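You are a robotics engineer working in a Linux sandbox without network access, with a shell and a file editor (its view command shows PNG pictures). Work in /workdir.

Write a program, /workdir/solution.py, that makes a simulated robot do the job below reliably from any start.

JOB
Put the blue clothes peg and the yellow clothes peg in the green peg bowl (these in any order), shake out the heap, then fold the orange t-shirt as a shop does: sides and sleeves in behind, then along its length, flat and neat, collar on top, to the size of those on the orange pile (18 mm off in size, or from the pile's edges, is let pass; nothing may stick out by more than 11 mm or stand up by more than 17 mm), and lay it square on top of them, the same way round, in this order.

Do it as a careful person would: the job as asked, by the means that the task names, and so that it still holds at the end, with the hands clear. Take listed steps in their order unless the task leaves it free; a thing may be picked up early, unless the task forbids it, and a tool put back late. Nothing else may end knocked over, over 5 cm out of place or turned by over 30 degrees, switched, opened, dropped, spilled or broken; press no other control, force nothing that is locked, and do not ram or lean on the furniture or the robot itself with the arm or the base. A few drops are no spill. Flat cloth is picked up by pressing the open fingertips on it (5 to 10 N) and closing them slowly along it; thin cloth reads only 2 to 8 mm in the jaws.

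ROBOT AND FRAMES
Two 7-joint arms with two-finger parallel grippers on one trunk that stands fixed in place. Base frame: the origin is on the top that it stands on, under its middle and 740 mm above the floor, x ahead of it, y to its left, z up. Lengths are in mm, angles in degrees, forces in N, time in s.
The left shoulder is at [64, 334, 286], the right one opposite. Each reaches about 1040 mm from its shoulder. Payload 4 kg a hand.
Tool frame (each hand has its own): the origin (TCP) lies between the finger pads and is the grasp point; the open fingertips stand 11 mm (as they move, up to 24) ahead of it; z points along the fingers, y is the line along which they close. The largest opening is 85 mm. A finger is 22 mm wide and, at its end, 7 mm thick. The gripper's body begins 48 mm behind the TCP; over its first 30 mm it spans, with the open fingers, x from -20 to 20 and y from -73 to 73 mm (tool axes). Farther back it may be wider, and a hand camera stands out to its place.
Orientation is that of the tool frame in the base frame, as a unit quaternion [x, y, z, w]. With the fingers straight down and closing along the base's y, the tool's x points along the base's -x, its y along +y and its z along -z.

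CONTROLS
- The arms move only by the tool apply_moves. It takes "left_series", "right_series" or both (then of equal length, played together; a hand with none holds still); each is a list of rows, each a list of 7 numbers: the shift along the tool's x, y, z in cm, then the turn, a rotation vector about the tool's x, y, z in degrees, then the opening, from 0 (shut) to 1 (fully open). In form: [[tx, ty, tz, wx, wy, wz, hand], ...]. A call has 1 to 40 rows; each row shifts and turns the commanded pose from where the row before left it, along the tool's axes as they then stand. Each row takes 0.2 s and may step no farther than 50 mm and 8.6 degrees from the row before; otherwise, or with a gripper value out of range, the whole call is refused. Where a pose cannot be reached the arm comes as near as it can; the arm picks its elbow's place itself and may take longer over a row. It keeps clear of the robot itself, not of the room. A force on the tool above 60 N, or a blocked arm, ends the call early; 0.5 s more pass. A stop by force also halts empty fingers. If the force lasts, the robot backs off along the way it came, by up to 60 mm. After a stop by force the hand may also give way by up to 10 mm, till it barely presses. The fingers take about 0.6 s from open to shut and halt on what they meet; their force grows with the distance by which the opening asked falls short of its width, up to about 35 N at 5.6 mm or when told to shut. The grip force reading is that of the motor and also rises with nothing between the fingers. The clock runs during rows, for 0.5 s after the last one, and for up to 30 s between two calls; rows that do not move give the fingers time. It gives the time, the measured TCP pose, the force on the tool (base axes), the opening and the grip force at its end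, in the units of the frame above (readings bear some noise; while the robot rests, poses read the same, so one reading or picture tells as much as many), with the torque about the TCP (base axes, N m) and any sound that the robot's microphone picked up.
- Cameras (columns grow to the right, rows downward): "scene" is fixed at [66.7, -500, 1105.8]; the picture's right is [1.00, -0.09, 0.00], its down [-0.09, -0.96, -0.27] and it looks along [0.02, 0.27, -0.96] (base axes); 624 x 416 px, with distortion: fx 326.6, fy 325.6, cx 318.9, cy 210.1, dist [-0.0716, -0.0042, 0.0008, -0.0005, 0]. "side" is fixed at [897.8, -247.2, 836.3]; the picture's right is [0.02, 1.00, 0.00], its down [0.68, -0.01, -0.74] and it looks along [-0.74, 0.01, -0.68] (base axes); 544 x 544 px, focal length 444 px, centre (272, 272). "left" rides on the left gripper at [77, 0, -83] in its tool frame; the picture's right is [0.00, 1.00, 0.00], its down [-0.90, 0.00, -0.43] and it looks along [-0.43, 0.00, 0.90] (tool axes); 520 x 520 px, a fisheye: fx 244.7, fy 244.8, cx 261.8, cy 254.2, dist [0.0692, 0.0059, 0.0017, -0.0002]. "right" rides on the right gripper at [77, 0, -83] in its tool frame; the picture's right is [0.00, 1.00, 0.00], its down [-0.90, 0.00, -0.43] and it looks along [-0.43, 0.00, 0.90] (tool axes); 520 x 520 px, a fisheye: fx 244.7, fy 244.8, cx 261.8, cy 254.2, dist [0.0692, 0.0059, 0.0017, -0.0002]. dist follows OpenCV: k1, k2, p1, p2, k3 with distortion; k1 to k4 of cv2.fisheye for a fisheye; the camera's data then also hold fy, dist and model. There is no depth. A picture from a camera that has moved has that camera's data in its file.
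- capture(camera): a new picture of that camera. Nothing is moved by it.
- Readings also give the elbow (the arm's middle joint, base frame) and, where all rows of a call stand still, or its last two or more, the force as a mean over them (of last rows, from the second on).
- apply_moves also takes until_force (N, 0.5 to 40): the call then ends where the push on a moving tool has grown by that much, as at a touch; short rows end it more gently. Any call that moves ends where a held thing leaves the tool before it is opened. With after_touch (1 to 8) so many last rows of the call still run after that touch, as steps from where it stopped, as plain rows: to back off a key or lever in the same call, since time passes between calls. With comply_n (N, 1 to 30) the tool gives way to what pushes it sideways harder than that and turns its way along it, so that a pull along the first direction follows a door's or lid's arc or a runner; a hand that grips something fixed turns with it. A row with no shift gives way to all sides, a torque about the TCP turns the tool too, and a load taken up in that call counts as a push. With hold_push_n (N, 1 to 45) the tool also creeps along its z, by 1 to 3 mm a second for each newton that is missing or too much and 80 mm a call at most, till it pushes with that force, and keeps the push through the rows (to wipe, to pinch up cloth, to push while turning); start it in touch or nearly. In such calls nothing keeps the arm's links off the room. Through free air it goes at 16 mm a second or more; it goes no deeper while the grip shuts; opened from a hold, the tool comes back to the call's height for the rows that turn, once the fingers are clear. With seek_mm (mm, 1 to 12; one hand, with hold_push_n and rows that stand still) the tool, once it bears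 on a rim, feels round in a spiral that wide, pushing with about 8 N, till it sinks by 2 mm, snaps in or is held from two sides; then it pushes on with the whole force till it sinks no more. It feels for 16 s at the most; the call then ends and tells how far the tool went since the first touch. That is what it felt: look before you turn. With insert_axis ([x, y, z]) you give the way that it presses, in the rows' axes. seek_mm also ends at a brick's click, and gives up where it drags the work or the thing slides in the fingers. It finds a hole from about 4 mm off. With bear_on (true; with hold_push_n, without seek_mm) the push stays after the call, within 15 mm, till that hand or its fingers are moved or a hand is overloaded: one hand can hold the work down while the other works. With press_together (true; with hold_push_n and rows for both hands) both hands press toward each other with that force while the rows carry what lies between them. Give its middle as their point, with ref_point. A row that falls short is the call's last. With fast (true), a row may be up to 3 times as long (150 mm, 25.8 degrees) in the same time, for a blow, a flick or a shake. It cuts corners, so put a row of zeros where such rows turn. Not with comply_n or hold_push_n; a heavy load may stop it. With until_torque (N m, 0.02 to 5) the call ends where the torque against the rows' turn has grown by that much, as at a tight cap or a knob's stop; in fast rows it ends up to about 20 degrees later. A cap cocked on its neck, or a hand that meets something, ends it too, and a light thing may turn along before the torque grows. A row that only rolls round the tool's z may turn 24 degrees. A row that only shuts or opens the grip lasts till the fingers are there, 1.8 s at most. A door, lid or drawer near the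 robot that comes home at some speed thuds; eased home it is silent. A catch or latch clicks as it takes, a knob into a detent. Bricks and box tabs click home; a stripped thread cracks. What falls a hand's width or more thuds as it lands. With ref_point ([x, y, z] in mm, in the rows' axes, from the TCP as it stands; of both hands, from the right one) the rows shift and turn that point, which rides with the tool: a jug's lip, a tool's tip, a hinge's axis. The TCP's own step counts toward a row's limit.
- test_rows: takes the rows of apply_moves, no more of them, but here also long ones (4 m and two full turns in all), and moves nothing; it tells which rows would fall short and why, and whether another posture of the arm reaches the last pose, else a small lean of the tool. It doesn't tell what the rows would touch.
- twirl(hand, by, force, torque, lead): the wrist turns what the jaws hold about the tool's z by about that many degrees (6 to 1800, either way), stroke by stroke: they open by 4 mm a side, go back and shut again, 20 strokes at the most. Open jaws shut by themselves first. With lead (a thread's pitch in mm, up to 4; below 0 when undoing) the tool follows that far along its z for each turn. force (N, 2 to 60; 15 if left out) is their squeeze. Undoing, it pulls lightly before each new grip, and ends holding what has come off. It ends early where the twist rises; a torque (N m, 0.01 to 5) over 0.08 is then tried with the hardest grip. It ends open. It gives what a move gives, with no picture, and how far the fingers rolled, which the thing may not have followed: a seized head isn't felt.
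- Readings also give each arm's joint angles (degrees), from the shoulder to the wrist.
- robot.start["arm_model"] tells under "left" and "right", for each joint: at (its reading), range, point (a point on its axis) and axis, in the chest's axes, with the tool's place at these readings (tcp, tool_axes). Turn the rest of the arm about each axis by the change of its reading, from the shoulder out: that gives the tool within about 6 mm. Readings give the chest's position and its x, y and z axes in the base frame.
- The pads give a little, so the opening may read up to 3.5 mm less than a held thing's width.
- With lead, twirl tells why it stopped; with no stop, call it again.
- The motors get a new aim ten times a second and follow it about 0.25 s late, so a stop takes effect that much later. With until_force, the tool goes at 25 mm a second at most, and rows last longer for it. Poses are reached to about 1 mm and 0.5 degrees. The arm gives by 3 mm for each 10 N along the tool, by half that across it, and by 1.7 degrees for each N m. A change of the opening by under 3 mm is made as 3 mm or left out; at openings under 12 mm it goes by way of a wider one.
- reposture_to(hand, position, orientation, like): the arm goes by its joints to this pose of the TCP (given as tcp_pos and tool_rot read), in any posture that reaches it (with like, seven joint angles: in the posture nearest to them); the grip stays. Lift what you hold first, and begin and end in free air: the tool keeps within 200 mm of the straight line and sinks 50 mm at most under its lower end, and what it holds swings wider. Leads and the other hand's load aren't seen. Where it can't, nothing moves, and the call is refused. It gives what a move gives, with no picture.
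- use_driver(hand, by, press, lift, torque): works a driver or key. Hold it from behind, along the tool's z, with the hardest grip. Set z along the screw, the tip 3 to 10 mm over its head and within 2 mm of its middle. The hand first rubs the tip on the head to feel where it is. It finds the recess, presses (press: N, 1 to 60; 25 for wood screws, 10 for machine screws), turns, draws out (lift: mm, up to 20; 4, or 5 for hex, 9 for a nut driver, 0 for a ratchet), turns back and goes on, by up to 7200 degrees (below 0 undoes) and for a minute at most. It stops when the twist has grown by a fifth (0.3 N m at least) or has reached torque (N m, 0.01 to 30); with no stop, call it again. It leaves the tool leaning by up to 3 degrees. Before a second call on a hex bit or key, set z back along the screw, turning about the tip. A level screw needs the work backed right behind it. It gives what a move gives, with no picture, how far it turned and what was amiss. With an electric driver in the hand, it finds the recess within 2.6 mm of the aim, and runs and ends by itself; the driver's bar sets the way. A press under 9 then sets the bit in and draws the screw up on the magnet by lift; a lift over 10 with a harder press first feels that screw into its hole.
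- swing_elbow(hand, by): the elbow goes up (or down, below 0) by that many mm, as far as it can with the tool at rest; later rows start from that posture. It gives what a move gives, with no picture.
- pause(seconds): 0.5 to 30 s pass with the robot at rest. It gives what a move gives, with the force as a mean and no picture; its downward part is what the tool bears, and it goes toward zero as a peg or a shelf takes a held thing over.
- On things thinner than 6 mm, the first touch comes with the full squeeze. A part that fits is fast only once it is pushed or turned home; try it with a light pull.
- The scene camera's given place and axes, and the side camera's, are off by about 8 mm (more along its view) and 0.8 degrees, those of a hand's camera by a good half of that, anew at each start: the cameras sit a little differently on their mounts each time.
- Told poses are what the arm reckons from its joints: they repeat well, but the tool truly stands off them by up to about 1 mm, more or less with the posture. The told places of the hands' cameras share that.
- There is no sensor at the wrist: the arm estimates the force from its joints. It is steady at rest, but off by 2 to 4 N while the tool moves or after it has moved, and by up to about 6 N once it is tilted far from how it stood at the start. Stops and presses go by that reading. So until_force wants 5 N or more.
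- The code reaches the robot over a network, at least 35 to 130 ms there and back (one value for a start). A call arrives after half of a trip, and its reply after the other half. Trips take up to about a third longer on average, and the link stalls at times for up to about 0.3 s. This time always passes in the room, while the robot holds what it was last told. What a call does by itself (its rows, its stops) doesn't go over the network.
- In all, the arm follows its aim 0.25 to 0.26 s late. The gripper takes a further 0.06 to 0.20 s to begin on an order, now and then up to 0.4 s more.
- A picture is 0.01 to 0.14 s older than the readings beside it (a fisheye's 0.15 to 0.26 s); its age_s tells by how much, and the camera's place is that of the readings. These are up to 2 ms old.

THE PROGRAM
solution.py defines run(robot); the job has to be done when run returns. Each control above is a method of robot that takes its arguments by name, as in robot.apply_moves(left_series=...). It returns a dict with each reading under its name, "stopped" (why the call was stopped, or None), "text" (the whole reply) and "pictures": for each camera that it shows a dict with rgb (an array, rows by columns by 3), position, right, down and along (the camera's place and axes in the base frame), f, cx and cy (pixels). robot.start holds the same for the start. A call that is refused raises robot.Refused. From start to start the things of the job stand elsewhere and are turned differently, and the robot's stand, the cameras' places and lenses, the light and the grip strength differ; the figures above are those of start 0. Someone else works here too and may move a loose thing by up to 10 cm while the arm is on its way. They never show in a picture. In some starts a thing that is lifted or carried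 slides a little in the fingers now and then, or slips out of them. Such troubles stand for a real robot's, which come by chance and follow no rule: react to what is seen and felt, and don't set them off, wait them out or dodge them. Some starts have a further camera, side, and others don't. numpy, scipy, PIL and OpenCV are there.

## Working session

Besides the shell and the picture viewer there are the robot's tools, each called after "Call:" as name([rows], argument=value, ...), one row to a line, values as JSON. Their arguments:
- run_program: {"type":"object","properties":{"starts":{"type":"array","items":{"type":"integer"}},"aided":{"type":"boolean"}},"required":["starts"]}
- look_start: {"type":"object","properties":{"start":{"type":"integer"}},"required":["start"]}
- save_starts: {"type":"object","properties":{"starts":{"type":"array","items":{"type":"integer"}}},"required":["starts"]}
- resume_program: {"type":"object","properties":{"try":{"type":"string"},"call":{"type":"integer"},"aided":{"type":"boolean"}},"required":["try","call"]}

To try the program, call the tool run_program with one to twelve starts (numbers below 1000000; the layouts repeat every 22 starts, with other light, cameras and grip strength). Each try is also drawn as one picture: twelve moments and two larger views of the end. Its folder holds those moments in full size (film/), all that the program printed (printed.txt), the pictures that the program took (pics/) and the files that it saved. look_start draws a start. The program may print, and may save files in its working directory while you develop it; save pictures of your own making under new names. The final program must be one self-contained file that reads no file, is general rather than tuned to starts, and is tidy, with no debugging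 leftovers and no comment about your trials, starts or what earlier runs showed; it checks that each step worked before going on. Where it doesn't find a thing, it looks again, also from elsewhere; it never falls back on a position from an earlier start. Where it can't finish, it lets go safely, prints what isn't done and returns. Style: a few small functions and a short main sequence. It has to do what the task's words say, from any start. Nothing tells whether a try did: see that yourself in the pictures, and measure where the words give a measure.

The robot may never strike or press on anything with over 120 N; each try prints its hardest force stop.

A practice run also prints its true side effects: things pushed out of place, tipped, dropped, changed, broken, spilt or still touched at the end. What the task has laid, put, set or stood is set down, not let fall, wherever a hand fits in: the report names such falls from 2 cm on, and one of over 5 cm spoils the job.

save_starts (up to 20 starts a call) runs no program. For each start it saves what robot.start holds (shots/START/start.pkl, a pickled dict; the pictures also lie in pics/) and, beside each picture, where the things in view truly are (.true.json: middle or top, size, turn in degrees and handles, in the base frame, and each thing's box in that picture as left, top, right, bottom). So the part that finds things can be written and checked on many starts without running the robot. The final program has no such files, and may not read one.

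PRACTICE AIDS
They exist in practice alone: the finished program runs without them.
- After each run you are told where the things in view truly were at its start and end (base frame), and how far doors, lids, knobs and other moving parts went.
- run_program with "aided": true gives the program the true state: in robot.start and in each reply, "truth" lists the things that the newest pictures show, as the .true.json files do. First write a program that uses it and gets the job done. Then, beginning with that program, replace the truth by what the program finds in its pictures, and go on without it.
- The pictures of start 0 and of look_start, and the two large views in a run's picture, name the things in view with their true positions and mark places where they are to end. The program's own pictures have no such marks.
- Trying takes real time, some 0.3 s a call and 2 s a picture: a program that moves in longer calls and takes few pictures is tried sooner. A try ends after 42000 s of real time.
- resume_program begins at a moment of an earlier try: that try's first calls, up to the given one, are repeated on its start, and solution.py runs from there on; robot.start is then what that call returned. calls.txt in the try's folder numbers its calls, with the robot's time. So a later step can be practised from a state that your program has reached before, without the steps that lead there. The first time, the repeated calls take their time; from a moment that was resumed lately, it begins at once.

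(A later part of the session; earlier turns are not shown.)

```bash
cd /workdir && wc -l src/*.py dev/spy.py dev/util.py && cat src/a_motion.py src/b_rig.py
```

```text
  161 src/a_motion.py
  197 src/b_rig.py
  135 src/c_eyes.py
  190 src/d_find.py
  113 src/e_pegs.py
   77 src/f_cloth.py
  183 src/g_spread.py
   91 src/h_fold.py
   51 src/i_main.py
   44 dev/spy.py
   92 dev/util.py
 1334 total
from collections import namedtuple

import cv2
import numpy as np
from scipy import ndimage, optimize
from scipy.spatial.transform import Rotation

HANDS = ("left", "right")
OTHER = {"left": "right", "right": "left"}
SIDE = {"left": 1, "right": -1}
UP = np.array([0.0, 0.0, 1.0])
JAWS = 85.0
CAMERA = 77.0
WRIST = 310.0


class Setback(Exception):
    """A step did not work out."""


# ---------------------------------------------------------------- geometry

def vec(*parts):
    return np.array(parts, float)


def unit(v):
    return np.asarray(v, float) / np.linalg.norm(v)


def at(point, z):
    return vec(point[0], point[1], z)


def heading(v):
    return np.degrees(np.arctan2(v[1], v[0]))


def wrapped(angle):
    return (angle + 180) % 360 - 180


def toward(angle):
    return vec(np.cos(np.radians(angle)), np.sin(np.radians(angle)), 0)


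def turn(axis, angle):
    return Rotation.from_rotvec(unit(axis) * np.radians(angle)).as_matrix()


def aim(azimuth, elevation, roll=0.0):
    """Tool axes with the fingers pointing this way; without roll the camera is on top."""
    level = np.column_stack([UP, vec(0, -1, 0), vec(1, 0, 0)])
    return turn(UP, azimuth) @ turn(vec(0, -1, 0), elevation) @ level @ turn(UP, roll)


def tip_reach(opening):
    """How far the fingertips stand ahead of the TCP."""
    return np.interp(opening, [0, 25, 38, 51, 68, 85], [24.4, 24.1, 23.1, 21.2, 17.4, 11.4])


# ---------------------------------------------------------------- arms

Step = namedtuple("Step", "pos rot opening rows", defaults=(None, None, None, 1))


def touching(point, height, rot, opening=0.0, rows=1):
    """The step that brings the fingertips over a point."""
    return Step(at(point, height) - rot[:, 2] * tip_reach(opening), rot, opening, rows)


def filled(way, start):
    """The way with all that its steps leave out taken from the step before."""
    steps = [start]
    for step in way:
        steps.append(Step(*[old if new is None else new for old, new in zip(steps[-1], step)]))
    return steps[1:]


def sampled(way, parts=8):
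    """Positions and axes at even parts of each leg of a way."""
    share = np.arange(1, parts + 1)[:, None] / parts
    pos, rot = [way[0].pos[None]], [way[0].rot[None]]
    for a, b in zip(way, way[1:]):
        pos.append(a.pos + share * (b.pos - a.pos))
        rot.append(a.rot @ Rotation.from_rotvec(share * Rotation.from_matrix(a.rot.T @ b.rot).as_rotvec()).as_matrix())
    return np.concatenate(pos), np.concatenate(rot)


class Chain:
    """Kinematics of one arm, for many postures at once."""

    HAND_BALLS = np.array([[0, 0, -240], [0, 0, -170], [0, 0, -110], [0, 40, -65], [0, -40, -65],
                           [77, 0, -88], [55, 25, -165], [55, -25, -165], [0, 0, 0]], float)
    RADII = np.array([48, 48, 48, 48, 44, 42, 42, 42, 42, 44, 42, 24, 24, 34, 24, 24, 24], float)

    def __init__(self, model, chest):
        self.rest = np.radians(model["at"])
        self.low, self.high = np.radians(model["range"]).T
        self.points = np.array(model["point"]) + chest
        self.axes = np.array([unit(a) for a in model["axis"]])
        self.tcp = np.array(model["tcp"]) + chest
        self.tool = Rotation.from_matrix(np.array(model["tool_axes"]).T).as_matrix()
        self.cross = np.array([np.cross(np.eye(3), a) for a in self.axes])
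        self.foot = at(self.points[0], 0)

    def place(self, q):
        """TCP, tool axes, joint points and joint axes."""
        change = (q - self.rest)[..., None, None]
        turns = np.eye(3) + np.sin(change) * self.cross + (1 - np.cos(change)) * (self.cross @ self.cross)
        rot, shift = np.eye(3)[None], np.zeros((len(q), 3))
        points, axes = np.empty((2, len(q), 7, 3))
        for i in range(7):
            points[:, i], axes[:, i] = rot @ self.points[i] + shift, rot @ self.axes[i]
            rot = rot @ turns[:, i]
            shift = points[:, i] - rot @ self.points[i]
        return rot @ self.tcp + shift, rot @ self.tool, points, axes

    def solve(self, q, pos, rot, rounds):
        """Least joint motion to a pose, as the arm itself does it, and what is left over in mm."""
        for _ in range(rounds):
            tcp, tool, points, axes = self.place(q)
            miss = np.hstack([(pos - tcp) / 300, Rotation.from_matrix(rot @ tool.swapaxes(1, 2)).as_rotvec()])
            jac = np.concatenate([np.cross(axes, tcp[:, None] - points) / 300, axes], 2)
            step = (jac @ np.linalg.solve(jac.swapaxes(1, 2) @ jac + 5e-4 * np.eye(6), miss[..., None]))[..., 0]
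            step /= np.maximum(1, 2 * np.abs(step).max(1, keepdims=True))
            q = np.clip(q + step, self.low, self.high)
        return q, 300 * np.linalg.norm(miss, axis=1)

    def balls(self, q):
        """Middles of the balls that cover the arm."""
        tcp, tool, points, _ = self.place(q)
        share = np.arange(1, 5)[:, None] / 4
        links = [points[:, a, None] + share * (points[:, b, None] - points[:, a, None]) for a, b in ((1, 3), (3, 5))]
        return np.concatenate(links + [tcp[:, None] + self.HAND_BALLS @ tool.swapaxes(1, 2)], 1)

    def strain(self, tip, fingers):
        """How far the arm is from ease with the fingertips here, for each of these directions of the fingers."""
        wrist = tip - fingers * (WRIST + 20) - self.points[1]
        span, out = np.linalg.norm(wrist, axis=1), np.linalg.norm(wrist[:, :2], axis=1)
        upper, fore = np.linalg.norm(self.points[[3, 5]] - self.points[[1, 3]], axis=1)
        slope = np.arctan2(wrist[:, 2], out) - np.arccos(np.clip((span ** 2 + fore ** 2 - upper ** 2) / (2 * span * fore), -1, 1))
        forearm = np.c_[wrist[:, :2] * (np.cos(slope) / out)[:, None], np.sin(slope)]
        bend = np.degrees(np.arccos((forearm * fingers).sum(1).clip(-1, 1)))
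        return (span - span.clip(275, 695)) ** 2 + np.minimum(out - 220, 0) ** 2 + (3 * np.maximum(bend - 98, 0)) ** 2

    def eased(self, step):
        """The step with the tool leant about its tip as far as the arm needs it; low down the jaws stay level."""
        tip = step.pos + step.rot[:, 2] * tip_reach(step.opening)
        leans = np.arange(-30, 31)[:, None] * step.rot[:, 1] if tip[2] < 80 else np.mgrid[-60:61:4, -60:61:4, :1].reshape(3, -1).T
        turns = Rotation.from_rotvec(np.radians(leans))
        lean = turns[np.argmin((leans ** 2).sum(1) / 4 + self.strain(tip, turns.apply(step.rot[:, 2])))].as_matrix()
        return step._replace(pos=tip + lean @ (step.pos - tip), rot=lean @ step.rot)

    def postures(self, pos, rot):
        """Postures with the elbow up that reach a pose."""
        bearing = np.radians(heading(pos - WRIST * rot[:, 2] - self.foot)) * self.axes[0, 2]
        seeds = [[bearing + swing, 0.6, swing * 1.2, 1.6, twist, bend, roll]
                 for swing in (-0.7, -0.35, 0, 0.35, 0.7) for twist, bend in ((0, 0.9), (0, -0.9)) for roll in (-2, 0, 2)]
        q, miss = self.solve(np.array(seeds), pos, rot, 16)
        return q[miss < 1]


Plan = namedtuple("Plan", "merit room way posture track")


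class Rig:
    """Both arms: readings, planning of postures and moves."""

    def __init__(self, robot):
        self.robot, self.state = robot, robot.start
        chest = vec(*robot.start["chest position"])
        self.chain = {h: Chain(robot.start["arm_model"][h], chest) for h in HANDS}
        self.asked = {h: self.opening(h) for h in HANDS}
        self.posts = {"mast": (vec(0, 0), 25, 2000), "mast foot": (vec(30, 0), 45, 110),
                      "room behind the left shoulder": (vec(-20, 700), 260, 2000)}
        self.walls = []

    def pos(self, hand):
        return vec(*self.state[hand + "_tcp_pos"])

    def rot(self, hand):
        return Rotation.from_quat(self.state[hand + "_tool_rot"]).as_matrix()

    def opening(self, hand):
        return self.state[hand + "_opening"]

    def force(self, hand):
        return vec(*self.state[hand + "_contact_force"])

    def joints(self, hand):
        return np.radians([self.state[hand + "_joint angles"]])

    def here(self, hand):
        return Step(self.pos(hand), self.rot(hand), self.asked[hand])

    def tip(self, hand):
        return self.pos(hand) + self.rot(hand)[:, 2] * tip_reach(self.opening(hand))

    def holds(self, hand):
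        return self.asked[hand] < 12 and self.opening(hand) > self.asked[hand] + 0.6

    def wait(self, seconds):
        self.state = self.robot.pause(seconds=seconds)

    def move(self, ways, pace=48.0, **options):
        """Plays the hands' ways together, leg by leg, at `pace` mm a row at most."""
        count = max(len(way) for way in ways.values())
        ways = {h: filled([Step()] + way + [Step()] * (count - len(way)), self.here(h)) for h, way in ways.items()}
        series = {h: [] for h in ways}
        for i in range(count):
            legs = {h: (w[i], w[i + 1], Rotation.from_matrix(w[i].rot.T @ w[i + 1].rot).as_rotvec()) for h, w in ways.items()}
            rows = int(np.ceil(max(max(np.linalg.norm(b.pos - a.pos) / pace, b.rows,
                                       np.degrees(np.linalg.norm(spin)) / max(8.4, pace / 5.9)) for a, b, spin in legs.values())))
            for h, (a, b, spin) in legs.items():
                for k in range(rows):
                    axes = a.rot @ Rotation.from_rotvec(spin * k / rows).as_matrix()
                    opening = np.clip((a.opening + (b.opening - a.opening) * (k + 1) / rows) / JAWS, 0, 1)
                    series[h].append(np.r_[(b.pos - a.pos) @ axes / rows / 10, np.degrees(spin) / rows, opening].tolist())
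        for first in range(0, len(series[h]), 40):
            part = {h: rows[first:first + 40] for h, rows in series.items()}
            fast = {"fast": True} if pace > 50 else {}
            self.state = self.robot.apply_moves(**{h + "_series": rows for h, rows in part.items()}, **options, **fast)
            self.asked.update({h: rows[-1][6] * JAWS for h, rows in part.items()})
            if self.state["stopped"]:
                return False
        return all(np.linalg.norm(self.pos(h) - way[-1].pos) < 15 for h, way in ways.items())

    def go(self, ways, pace=48.0):
        if not self.move(ways, pace):
            raise Setback(self.state["stopped"] or "a move fell short")

    def room(self, hand, q, others):
        """How well postures keep off joint limits and obstacles: below 0 they do not, 1 is ample."""
        chain = self.chain[hand]
        balls = chain.balls(q)
        gaps = [balls[..., 2] + np.where(np.arange(len(Chain.RADII)) < 16, 12, 99)]
        for centre, radius, height in [*self.posts.values(), (self.chain[OTHER[hand]].foot[:2], 55, 335)]:
            gaps.append(np.hypot(np.maximum(np.linalg.norm(balls[..., :2] - centre, axis=2) - radius, 0),
                                 np.maximum(balls[..., 2] - height, 0)))
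        own = np.hypot(np.linalg.norm(balls[..., :2] - chain.foot[:2], axis=2), np.maximum(balls[..., 2] - 286, 0)) - 52
        gaps.append(np.where(np.arange(len(Chain.RADII)) > 5, own, 999))
        gaps += [(balls - point) @ normal for point, normal in self.walls]
        if others is not None:
            gaps.append((np.linalg.norm(balls[:, :, None] - others, axis=3) - Chain.RADII).min(2))
        clear = (np.min(gaps, 0) - Chain.RADII).min(1)
        slack = np.degrees(np.minimum(q - chain.low, chain.high - q)) / vec(25, 15, 25, 8, 25, 12, 20)
        return np.minimum((clear - 10) / 40, slack.min(1) - 0.1), balls

    def trace(self, hand, q, ways, others=None):
        """Follows one way for each posture: the least room on it, the last postures and the balls all along."""
        cache = {id(way): way for way in ways}
        cache = {key: sampled(way) for key, way in cache.items()}
        pos, rot = (np.stack([cache[id(way)][k] for way in ways], 1) for k in (0, 1))
        least, track = np.ones(len(q)), []
        for k in range(len(pos)):
            q, miss = self.chain[hand].solve(q, pos[k], rot[k], 3)
            room, balls = self.room(hand, q, None if others is None else others[min(k, len(others) - 1)])
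            least = np.minimum(least, np.where(miss > 6, -miss / 20, room))
            track.append(balls)
        return least, q, np.stack(track, 1)

    def standing(self, hand):
        return self.chain[hand].balls(self.joints(hand))

    def body(self, camera):
        """Balls (x, y, z, radius) that cover what this camera may see of the robot."""
        balls = [vec(0, 0, 50, 85)]
        for hand in HANDS:
            balls += [vec(*self.chain[hand].foot[:2], z, 58) for z in range(20, 320, 55)]
            if hand != camera:
                balls += [*np.c_[self.standing(hand)[0], 1.6 * Chain.RADII], vec(*self.pos(hand), 35 + self.opening(hand) / 2)]
        return np.array(balls)

    def plan(self, hand, ways, others=None):
        """The best of several ways (earlier ones are preferred) and the posture to begin it in."""
        ways = [[self.chain[hand].eased(step) for step in filled(way, self.here(hand))] for way in ways]
        starts = [self.chain[hand].postures(way[0].pos, way[0].rot) for way in ways]
        which = np.concatenate([np.full(len(q), i) for i, q in enumerate(starts)]).astype(int)
        if not len(which):
            return Plan(-99, -99, ways[0], None, None)
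        starts = np.concatenate(starts)
        room, ends, track = self.trace(hand, starts, [ways[i] for i in which], others)
        awkward = (np.abs(starts[:, 2]) + np.abs(ends[:, 2])) / 8 + np.abs(starts - self.joints(hand)).max(1) / 12
        merit = room + 2 * np.minimum(room, 0.25) - awkward - 0.4 * which / len(ways)
        best = merit.argmax()
        return Plan(merit[best], room[best], ways[which[best]], starts[best], track[best])

    def enter(self, hand, plan, others=None):
        """Brings the hand to the first pose of a plan, straight if that leaves it room; returns the track ahead of it."""
        first = plan.way[0]
        room, q, _ = self.trace(hand, self.joints(hand), [[self.here(hand), first]], self.standing(OTHER[hand]))
        rest = self.trace(hand, q, [plan.way], others)[0]
        if min(room[0], rest[0]) < min(plan.room - 0.03, 0.6) or np.abs(q - plan.posture)[0, :3].max() > 0.6:
            try:
                self.state = self.robot.reposture_to(hand=hand, position=first.pos.tolist(), like=np.degrees(plan.posture).tolist(),
                                                     orientation=Rotation.from_matrix(first.rot).as_quat().tolist())
            except self.robot.Refused:
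                if room[0] < -0.1:
                    raise Setback(f"the {hand} arm finds no way")
        self.go({hand: [first]})
        return self.trace(hand, self.joints(hand), [plan.way])[2][0]

    def begin(self, plans):
        """Goes to the beginnings of these plans and returns the rest of their ways."""
        if min(plan.room for plan in plans.values()) < -0.05:
            raise Setback("a place is out of reach")
        free = {h: self.room(h, plan.posture[None], self.standing(OTHER[h]))[0][0] for h, plan in plans.items()}
        order = sorted(plans, key=free.get, reverse=True)
        if len(plans) > 1 and free[order[0]] < min(0.3, plans[order[0]].room - 0.05):
            self.stand_aside(order[1])
        tracks = {hand: plan.track for hand, plan in plans.items()}
        for hand in order:
            tracks[hand] = self.enter(hand, plans[hand], tracks.get(OTHER[hand]))
        return {hand: plan.way[1:] for hand, plan in plans.items()}

    def aside(self, hand):
        """A plan that takes this hand out of the other's way."""
        return self.plan(hand, [[Step(at(self.chain[hand].foot + 320 * toward(15 * SIDE[hand]), 400), aim(15 * SIDE[hand], -90))]])

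    def stand_aside(self, hand):
        self.enter(hand, self.aside(hand))

    def one(self, ways, hands=HANDS):
        """Begins the best of these ways with the hand that suits it; returns that hand and the rest of the way."""
        plans = {h: self.plan(h, ways, self.aside(OTHER[h]).track) for h in hands}
        hand = max(plans, key=lambda h: plans[h].merit)
        plan = plans[hand]
        if self.trace(hand, plan.posture[None], [plan.way], self.standing(OTHER[hand]))[0][0] < plan.room - 0.01:
            self.stand_aside(OTHER[hand])
        return hand, self.begin({hand: plan})[hand]

    def pair(self, choices):
        """Plans for both hands, to be played together, from the ways that each has to choose from."""
        plans = {"left": self.plan("left", choices["left"])}
        for hand in ("right", "left", "right"):
            plans[hand] = self.plan(hand, choices[hand], plans[OTHER[hand]].track)
            if not -0.7 < plans[hand].room < 0.7:
                break
        return plans

    def both(self, options):
        """Begins the first of these pairs of choices that leaves ample room, else the best one."""
        best = None
        for rank, choices in enumerate(options):
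            plans = self.pair(choices)
            merit = min(plan.merit for plan in plans.values()) - 0.03 * rank
            if best is None or merit > best[0]:
                best = merit, plans
            if merit > 0.7:
                break
        return self.begin(best[1])


def open_hands(rig, hands):
    for hand in hands:
        above = Step(at(rig.pos(hand), max(rig.pos(hand)[2], 230)), rig.rot(hand), 50)
        rig.move({hand: [Step(opening=max(rig.asked[hand], 30), rows=3), rig.chain[hand].eased(above)]})
```

```bash
cd /workdir && cat src/c_eyes.py src/d_find.py
```

```text
# ---------------------------------------------------------------- cameras

CELL = 2.0
GRID = np.stack(np.meshgrid(np.arange(-220, 860, CELL), np.arange(-1000, 760, CELL), indexing="ij"), -1)


def blur(image, size):
    return cv2.GaussianBlur(image.astype(np.float32), (0, 0), size / CELL)


def grown(mask, by):
    """The mask widened by so many mm, or narrowed if that is below 0."""
    if by < 0:
        return ~grown(~mask, -by)
    return cv2.distanceTransform((~mask).astype(np.uint8), cv2.DIST_L2, 5) <= by / CELL


def near(point, radius):
    return np.linalg.norm(GRID - point[:2], axis=2) < radius


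def area(mask):
    return mask.sum() * CELL ** 2


def blobs(mask, least):
    """The connected parts of at least this area, the largest first."""
    labels = ndimage.label(mask)[0]
    sizes = np.bincount(labels.ravel())[1:] * CELL ** 2
    return [labels == i + 1 for i in np.argsort(-sizes)[:8] if sizes[i] >= least]


class View:
    """A picture (a hand's without its fingers), to be seen from straight above on the cells of GRID."""

    def __init__(self, picture, camera, mounts, body):
        self.picture, self.camera, self.mounts, self.body = picture, camera, mounts, body
        self.rgb = picture["rgb"][:int(picture["cy"]) + 22 if camera in HANDS else None].astype(np.float32)
        self.wood = self.wood_tint()

    def pose(self, error=None):
        """The camera's place and axes, with the error of its mount taken out."""
        error = self.mounts[self.camera] if error is None else error
        axes = np.array([self.picture[name] for name in ("right", "down", "along")])
        return self.picture["position"] + error[:3] @ axes, Rotation.from_rotvec(np.radians(error[3:])).as_matrix() @ axes

    def pixels(self, points):
        lens = self.picture
        origin, axes = self.pose()
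        x, y, z = np.moveaxis(((points - origin) @ axes.T).astype(np.float32), -1, 0)
        k, spread = [float(v) for v in lens.get("dist", [0] * 5)], np.hypot(x, y) + 1e-6
        angle = np.arctan2(spread, z)
        if lens.get("model") == "fisheye":
            scale = angle * np.polyval(k[::-1] + [1], angle ** 2) / spread
        else:
            scale = np.polyval([k[4], k[1], k[0], 1], np.tan(np.minimum(angle, 1)) ** 2) / np.maximum(z, 1)
        return [np.where(angle < 1.02, centre + focal * scale * offset, -9).astype(np.float32)
                for centre, focal, offset in ((lens["cx"], lens["f"], x), (lens["cy"], lens.get("fy", lens["f"]), y))]

    def hidden(self, points):
        """Which points lie behind the robot's own body."""
        rays, balls = points - self.picture["position"], self.body[:, :3] - self.picture["position"]
        along = rays @ balls.T / np.linalg.norm(rays, axis=2, keepdims=True)
        return (along > np.sqrt(np.maximum((balls ** 2).sum(1) - self.body[:, 3] ** 2, 0))).any(2)

    def top(self, height):
        """Log colours on the plane at this height, and which cells are in sight."""
        points = np.dstack([GRID, np.full(GRID.shape[:2], height)])
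        column, row = self.pixels(points)
        inside = (column > 0) & (column < self.rgb.shape[1] - 1) & (row > 0) & (row < len(self.rgb) - 1)
        hidden = self.hidden(points[2::4, 2::4]).repeat(4, 0).repeat(4, 1)
        return np.log(cv2.remap(self.rgb, column, row, cv2.INTER_LINEAR) + 4), inside & ~hidden

    def wood_tint(self):
        """The table's tint in this picture: the commonest one before the robot, unless that is the cloth's."""
        colour, seen = self.top(0)
        tints = -np.diff(colour[seen & (np.abs(GRID - (200, -150)) < (200, 600)).all(2)])
        counts = ndimage.gaussian_filter(np.histogram2d(*tints.T, bins=200, range=[(-1, 1)] * 2)[0], (3, 5))
        score = counts + 0.8 * np.roll(counts, (-37, -13), (0, 1))
        peak = vec(*np.unravel_index(score.argmax(), score.shape)) / 100 - 1
        alike = (np.abs(tints - peak) < (0.11, 0.25)).all(1)
        return np.median(tints[alike], 0) if alike.any() else peak

    def tints(self, height):
        """Redness (across the range of the wood's own tints), yellowness and log colours; NaN out of sight."""
        colour, seen = self.top(height)
        colour[~seen] = np.nan
        red, yellow = np.moveaxis(-np.diff(colour) - self.wood, 2, 0)
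        return red - 0.42 * yellow, yellow, colour


def grain(view):
    """The pattern of the bare table, and where it is seen."""
    red, yellow, _ = view.tints(0)
    red, yellow = blur(np.nan_to_num(red, nan=1), 4), blur(np.nan_to_num(yellow), 3)
    return yellow, (np.abs(red) < 0.07) & (np.abs(yellow) < 0.2)


def matches(first, second, half=18, slack=14):
    """Pairs of places at which two patterns show the same patch."""
    free = grown(first[1] & second[1], -CELL * (half + 10))
    pairs, wide = [], half + slack
    for i, j in np.argwhere(free[wide:-wide:half, wide:-wide:half]) * half + wide:
        fit = cv2.matchTemplate(second[0][i - wide:i + wide + 1, j - wide:j + wide + 1],
                                first[0][i - half:i + half + 1, j - half:j + half + 1], cv2.TM_CCOEFF_NORMED)
        peak = np.maximum(fit - fit.max() + 0.03, 0)
        if fit.max() > 0.9 and peak[1:-1, 1:-1].sum() > 0.999 * peak.sum():
            pairs.append([GRID[i, j], GRID[i, j] + (vec(*ndimage.center_of_mass(peak)) - slack) * CELL])
    return np.array(pairs).reshape(-1, 2, 2)


def mount_errors(views):
    """How each camera sits on its mount (mm, degrees), such that all views agree on the table's pattern."""
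    cameras = sorted({view.camera for view in views})
    spread = np.array([vec(5, 5, 6, 0.5, 0.5, 0.5) * (1 if camera in HANDS else 2) for camera in cameras])
    grains, links = [grain(view) for view in views], []
    for a, b in zip(*np.triu_indices(len(views), 1)):
        pairs = matches(grains[a], grains[b])
        links.append([(view, (np.c_[places, np.zeros(len(places))] - view.pose()[0]) @ view.pose()[1].T)
                      for view, places in ((views[a], pairs[:, 0]), (views[b], pairs[:, 1]))])

    def errors(guess):
        return dict(zip(cameras, guess.reshape(-1, 6) * spread))

    def landing(view, rays, guess):
        origin, axes = view.pose(errors(guess)[view.camera])
        rays = rays @ axes
        return origin[:2] - rays[:, :2] * origin[2] / rays[:, 2:]

    def misses(guess):
        return np.concatenate([guess] + [(landing(*a, guess) - landing(*b, guess)).ravel() / 2 for a, b in links])

    return errors(optimize.least_squares(misses, np.zeros(spread.size), loss="soft_l1").x)


# ---------------------------------------------------------------- finding things

COLOURS = {
    "blue": lambda red, yellow: yellow < -0.36,
    "yellow": lambda red, yellow: (yellow > -0.04) & (red < -0.08) & (red + 0.42 * yellow > -0.18),
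    "green": lambda red, yellow: (red + 0.42 * yellow < -0.26) & (yellow > -0.08),
    "tan": lambda red, yellow: (np.abs(red) < 0.045) & (yellow > -0.03) & (yellow < 0.2),
}


class Box(namedtuple("Box", "middle axis size")):
    """A rectangle: its middle, the heading of its first side and the lengths of its sides."""

    def point(self, along, across):
        return self.middle + along * toward(self.axis) + across * toward(self.axis + 90)

    def local(self, points):
        return (points[..., :2] - self.middle[:2]) @ turn(UP, self.axis)[:2, :2]

    def holds(self, points, margin=0.0):
        return (np.abs(self.local(points)) < self.size / 2 + margin).all(-1)


def boxed(mask, axis=0.0, height=0.0):
    """The least rectangle round a mask, with the first side nearest to this heading."""
    middle, size, angle = cv2.minAreaRect(GRID[mask].astype(np.float32))
    quarters = round((axis - angle) / 90)
    return Box(at(middle, height), angle + 90 * quarters, np.roll(size, quarters) + CELL)


def agreed(sightings):
    """Of pairs (mask, in sight): the cells that are in the mask wherever they are in sight."""
    masks, seen = np.array(sightings).swapaxes(0, 1)
    return masks.any(0) & ~(seen & ~masks).any(0)


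def coloured(views, name, height):
    tints = [view.tints(height)[:2] for view in views]
    return agreed([(COLOURS[name](blur(red, 1.5), blur(yellow, 1.5)), np.isfinite(blur(red, 1.5))) for red, yellow in tints])


def fabric(view, height):
    """Where this view shows orange cloth with its print, what is in sight, and the print alone."""
    red, yellow, colour = view.tints(height)
    orange, seen = blur(np.nan_to_num(red), 1.5) > 0.16, np.isfinite(blur(red, 1.5))
    gaps = ndimage.label(seen & ~orange)[0]
    holes = (np.bincount(gaps.ravel())[gaps] * CELL ** 2 < 12000) & grown(orange, 40)
    shade = blur(np.where(orange, np.nan_to_num(colour[..., 0]), 0), 20) / (blur(orange, 20) + 1e-6)
    return orange | holes, seen, holes & (colour[..., 2] + view.wood.sum() > shade + 0.1)


def cloth(views, height):
    """Where cloth lies; the scene camera counts only where no hand sees."""
    sightings = [fabric(view, height)[:2] for view in views]
    close = np.any([seen for view, (_, seen) in zip(views, sightings) if view.camera in HANDS], 0)
    return agreed([(mask, seen if view.camera in HANDS else seen & ~close) for view, (mask, seen) in zip(views, sightings)])


def find_table(views):
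    """The table's top, as far to the left as the work goes; its axis points from the wall to the front edge."""
    parts = blobs(grown(grown(grown(coloured(views, "tan", 0), -4), 54), -50) & (GRID[..., 1] < 440), 2e5)
    if not parts:
        raise Setback("the table is not in sight")
    return min((boxed(parts[0], axis) for axis in (-30, 30)), key=lambda box: box.size[0])


def crossing(origins, points):
    """The place nearest to the rays from these origins through these points."""
    across = [np.eye(3) - np.outer(unit(p - o), unit(p - o)) for o, p in zip(origins, points)]
    return np.linalg.solve(sum(across), sum(a @ o for a, o in zip(across, origins)))


def squared(mask, axis, height):
    """The rectangle that follows the middle parts of the four sides of a rounded mask."""
    box = boxed(mask, axis, height)
    rim = box.local(GRID[mask & grown(~mask, CELL)])
    lines = []
    for i, sign in ((0, 1), (0, -1), (1, 1), (1, -1)):
        side = rim[(sign * rim[:, i] > 0.25 * box.size[i]) & (np.abs(rim[:, 1 - i]) < 0.38 * box.size[1 - i])]
        lines.append(np.polyfit(side[:, 1 - i], side[:, i], 1))
    slopes, ends = np.array(lines).T
    ends = ends.reshape(2, 2)
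    return Box(box.point(*ends.mean(1)), box.axis + np.degrees(slopes @ vec(-1, -1, 1, 1) / 4), ends @ vec(1, -1) + CELL)


def find_pile(views, where):
    """The top of the pile; its axis points from the collar over the print to the fold."""
    for part in blobs(cloth(views, 40) & where, 25000):
        box = boxed(part)
        prints = [(view.pose()[0], white & part) for view in views for _, seen, white in [fabric(view, 40)]
                  if seen[part].mean() > 0.97 and area(white & part) > 1000]
        if area(part) > 0.84 * box.size.prod() and box.size.max() < 300 and len(prints) > 1:
            mark = crossing([origin for origin, _ in prints], [at(GRID[white].mean(0), 40) for _, white in prints])
            return squared(blobs(cloth(views, mark[2] - 7) & grown(part, 20), 0)[0], heading(mark - box.middle), mark[2])


def find_bowl(views, where):
    for part in blobs(grown(grown(coloured(views, "green", 45) & where, 10), -10), 3000):
        middle, radius = cv2.minEnclosingCircle(GRID[part].astype(np.float32))
        if radius < 80:
            return Box(at(middle, 45), 0, vec(2, 2) * radius)


def find_peg(views, where, colour):
    green = ndimage.binary_fill_holes(coloured(views, "green", 20))
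    mask = coloured(views, colour, 20) & where & ~(grown(green, 5) & grown(~green, 5))
    for part in blobs(grown(grown(mask, 4), -4), 350):
        cells = GRID[part]
        axis = heading(np.linalg.eigh(np.cov(cells.T))[1][:, 1])
        low, high = np.percentile(Box(vec(0, 0), axis, None).local(cells), [1, 99], 0)
        if (high - low < (95, 40)).all():
            return Box(turn(UP, axis) @ at((low + high) / 2, 20), axis, high - low)


def find_shirt(views, where):
    """The outline of the loose shirt, and its print as far as that shows."""
    for part in blobs(grown(grown(cloth(views, 4) & where, -3), 3), 12000):
        return ndimage.binary_fill_holes(part), part & np.any([fabric(view, 4)[2] for view in views if view.camera in HANDS], 0)


def relief(views, box):
    """Points on the surface within a box, at the heights where two views show the same weave."""
    along, across = np.meshgrid(*[np.arange(-side / 2, side / 2, 1.5) for side in box.size])
    places = box.point(along[..., None], across[..., None])

    def weave(view, rise):
        light = np.log(cv2.remap(view.rgb, *view.pixels(places + rise * UP), cv2.INTER_CUBIC).sum(2).clip(1))
        detail = blur(light, 1.6) - blur(light, 6)
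        return detail / np.sqrt(blur(detail ** 2, 6) + 1e-9)

    rises = np.arange(-6, 70, 1.5)
    fits = np.array([blur(weave(views[0], rise) * weave(views[1], rise), 14) for rise in rises])
    heights = ndimage.median_filter(rises[fits.argmax(0)][::4, ::4], 5)
    return (places[::4, ::4] + heights[..., None] * UP)[fits.max(0)[::4, ::4] > 0.25]


class Eyes:
    """Takes pictures; at first it learns how the cameras sit and where the table is."""

    def __init__(self, rig):
        self.rig, self.mounts = rig, {camera: np.zeros(6) for camera in HANDS + ("scene",)}
        first = [View(rig.state["pictures"][camera], camera, self.mounts, rig.body(camera)) for camera in self.mounts]
        self.learn_table(first)
        self.latest = self.look_round()
        self.mounts.update(mount_errors(first[:2] + self.latest))
        self.learn_table(first[:2] + self.latest)

    def learn_table(self, views):
        self.table = find_table(views)
        self.top = self.table.holds(GRID, 10)
        self.rig.walls = [(self.table.point(-self.table.size[0] / 2, 0), toward(self.table.axis))]

    def snap(self, camera):
        return View(self.rig.robot.capture(camera=camera)["pictures"][camera], camera, self.mounts, self.rig.body(camera))

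    def lookout(self, hand, spot, apart, height):
        """The way that aims this hand's camera at a spot, from as near above it as the arm comes with ease."""
        foot = self.rig.chain[hand].foot
        way = at(spot, 0) + vec(0, SIDE[hand] * apart / 2, 0) - foot
        reach = np.clip(np.linalg.norm(way), 320, 620)
        slant = np.degrees(np.arctan2((at(spot, 0) - foot) @ unit(way) - reach, height + 80))
        return [Step(at(foot + unit(way) * (reach - CAMERA), height), aim(heading(way), slant - 92))]

    def look(self, spots, apart=0, height=400):
        choices = {hand: [self.lookout(hand, spot, apart, height)] for hand, spot in spots.items()}
        if len(spots) > 1:
            self.rig.both([choices])
        else:
            self.rig.one(*choices.values(), hands=spots)
        self.rig.wait(0.5)
        return [self.snap(hand) for hand in spots]

    def look_round(self):
        right = self.rig.chain["right"].foot + 350 * toward(self.table.axis - 66)
        return self.look({"left": (380, 200), "right": right}) + [self.snap("scene")] + self.look_at((335, -120))

    def look_at(self, spot):
        """Pictures from both hands, side by side over a spot."""
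        return self.look(dict.fromkeys(HANDS, spot), apart=280) + [self.snap("scene")]

    def find(self, name, finder, views):
        """What a finder sees in these views, or else on a new look round."""
        found = finder(views)
        if found is None:
            found = finder(self.look_round())
        if found is None:
            raise Setback(f"the {name} is not in sight")
        return found
```

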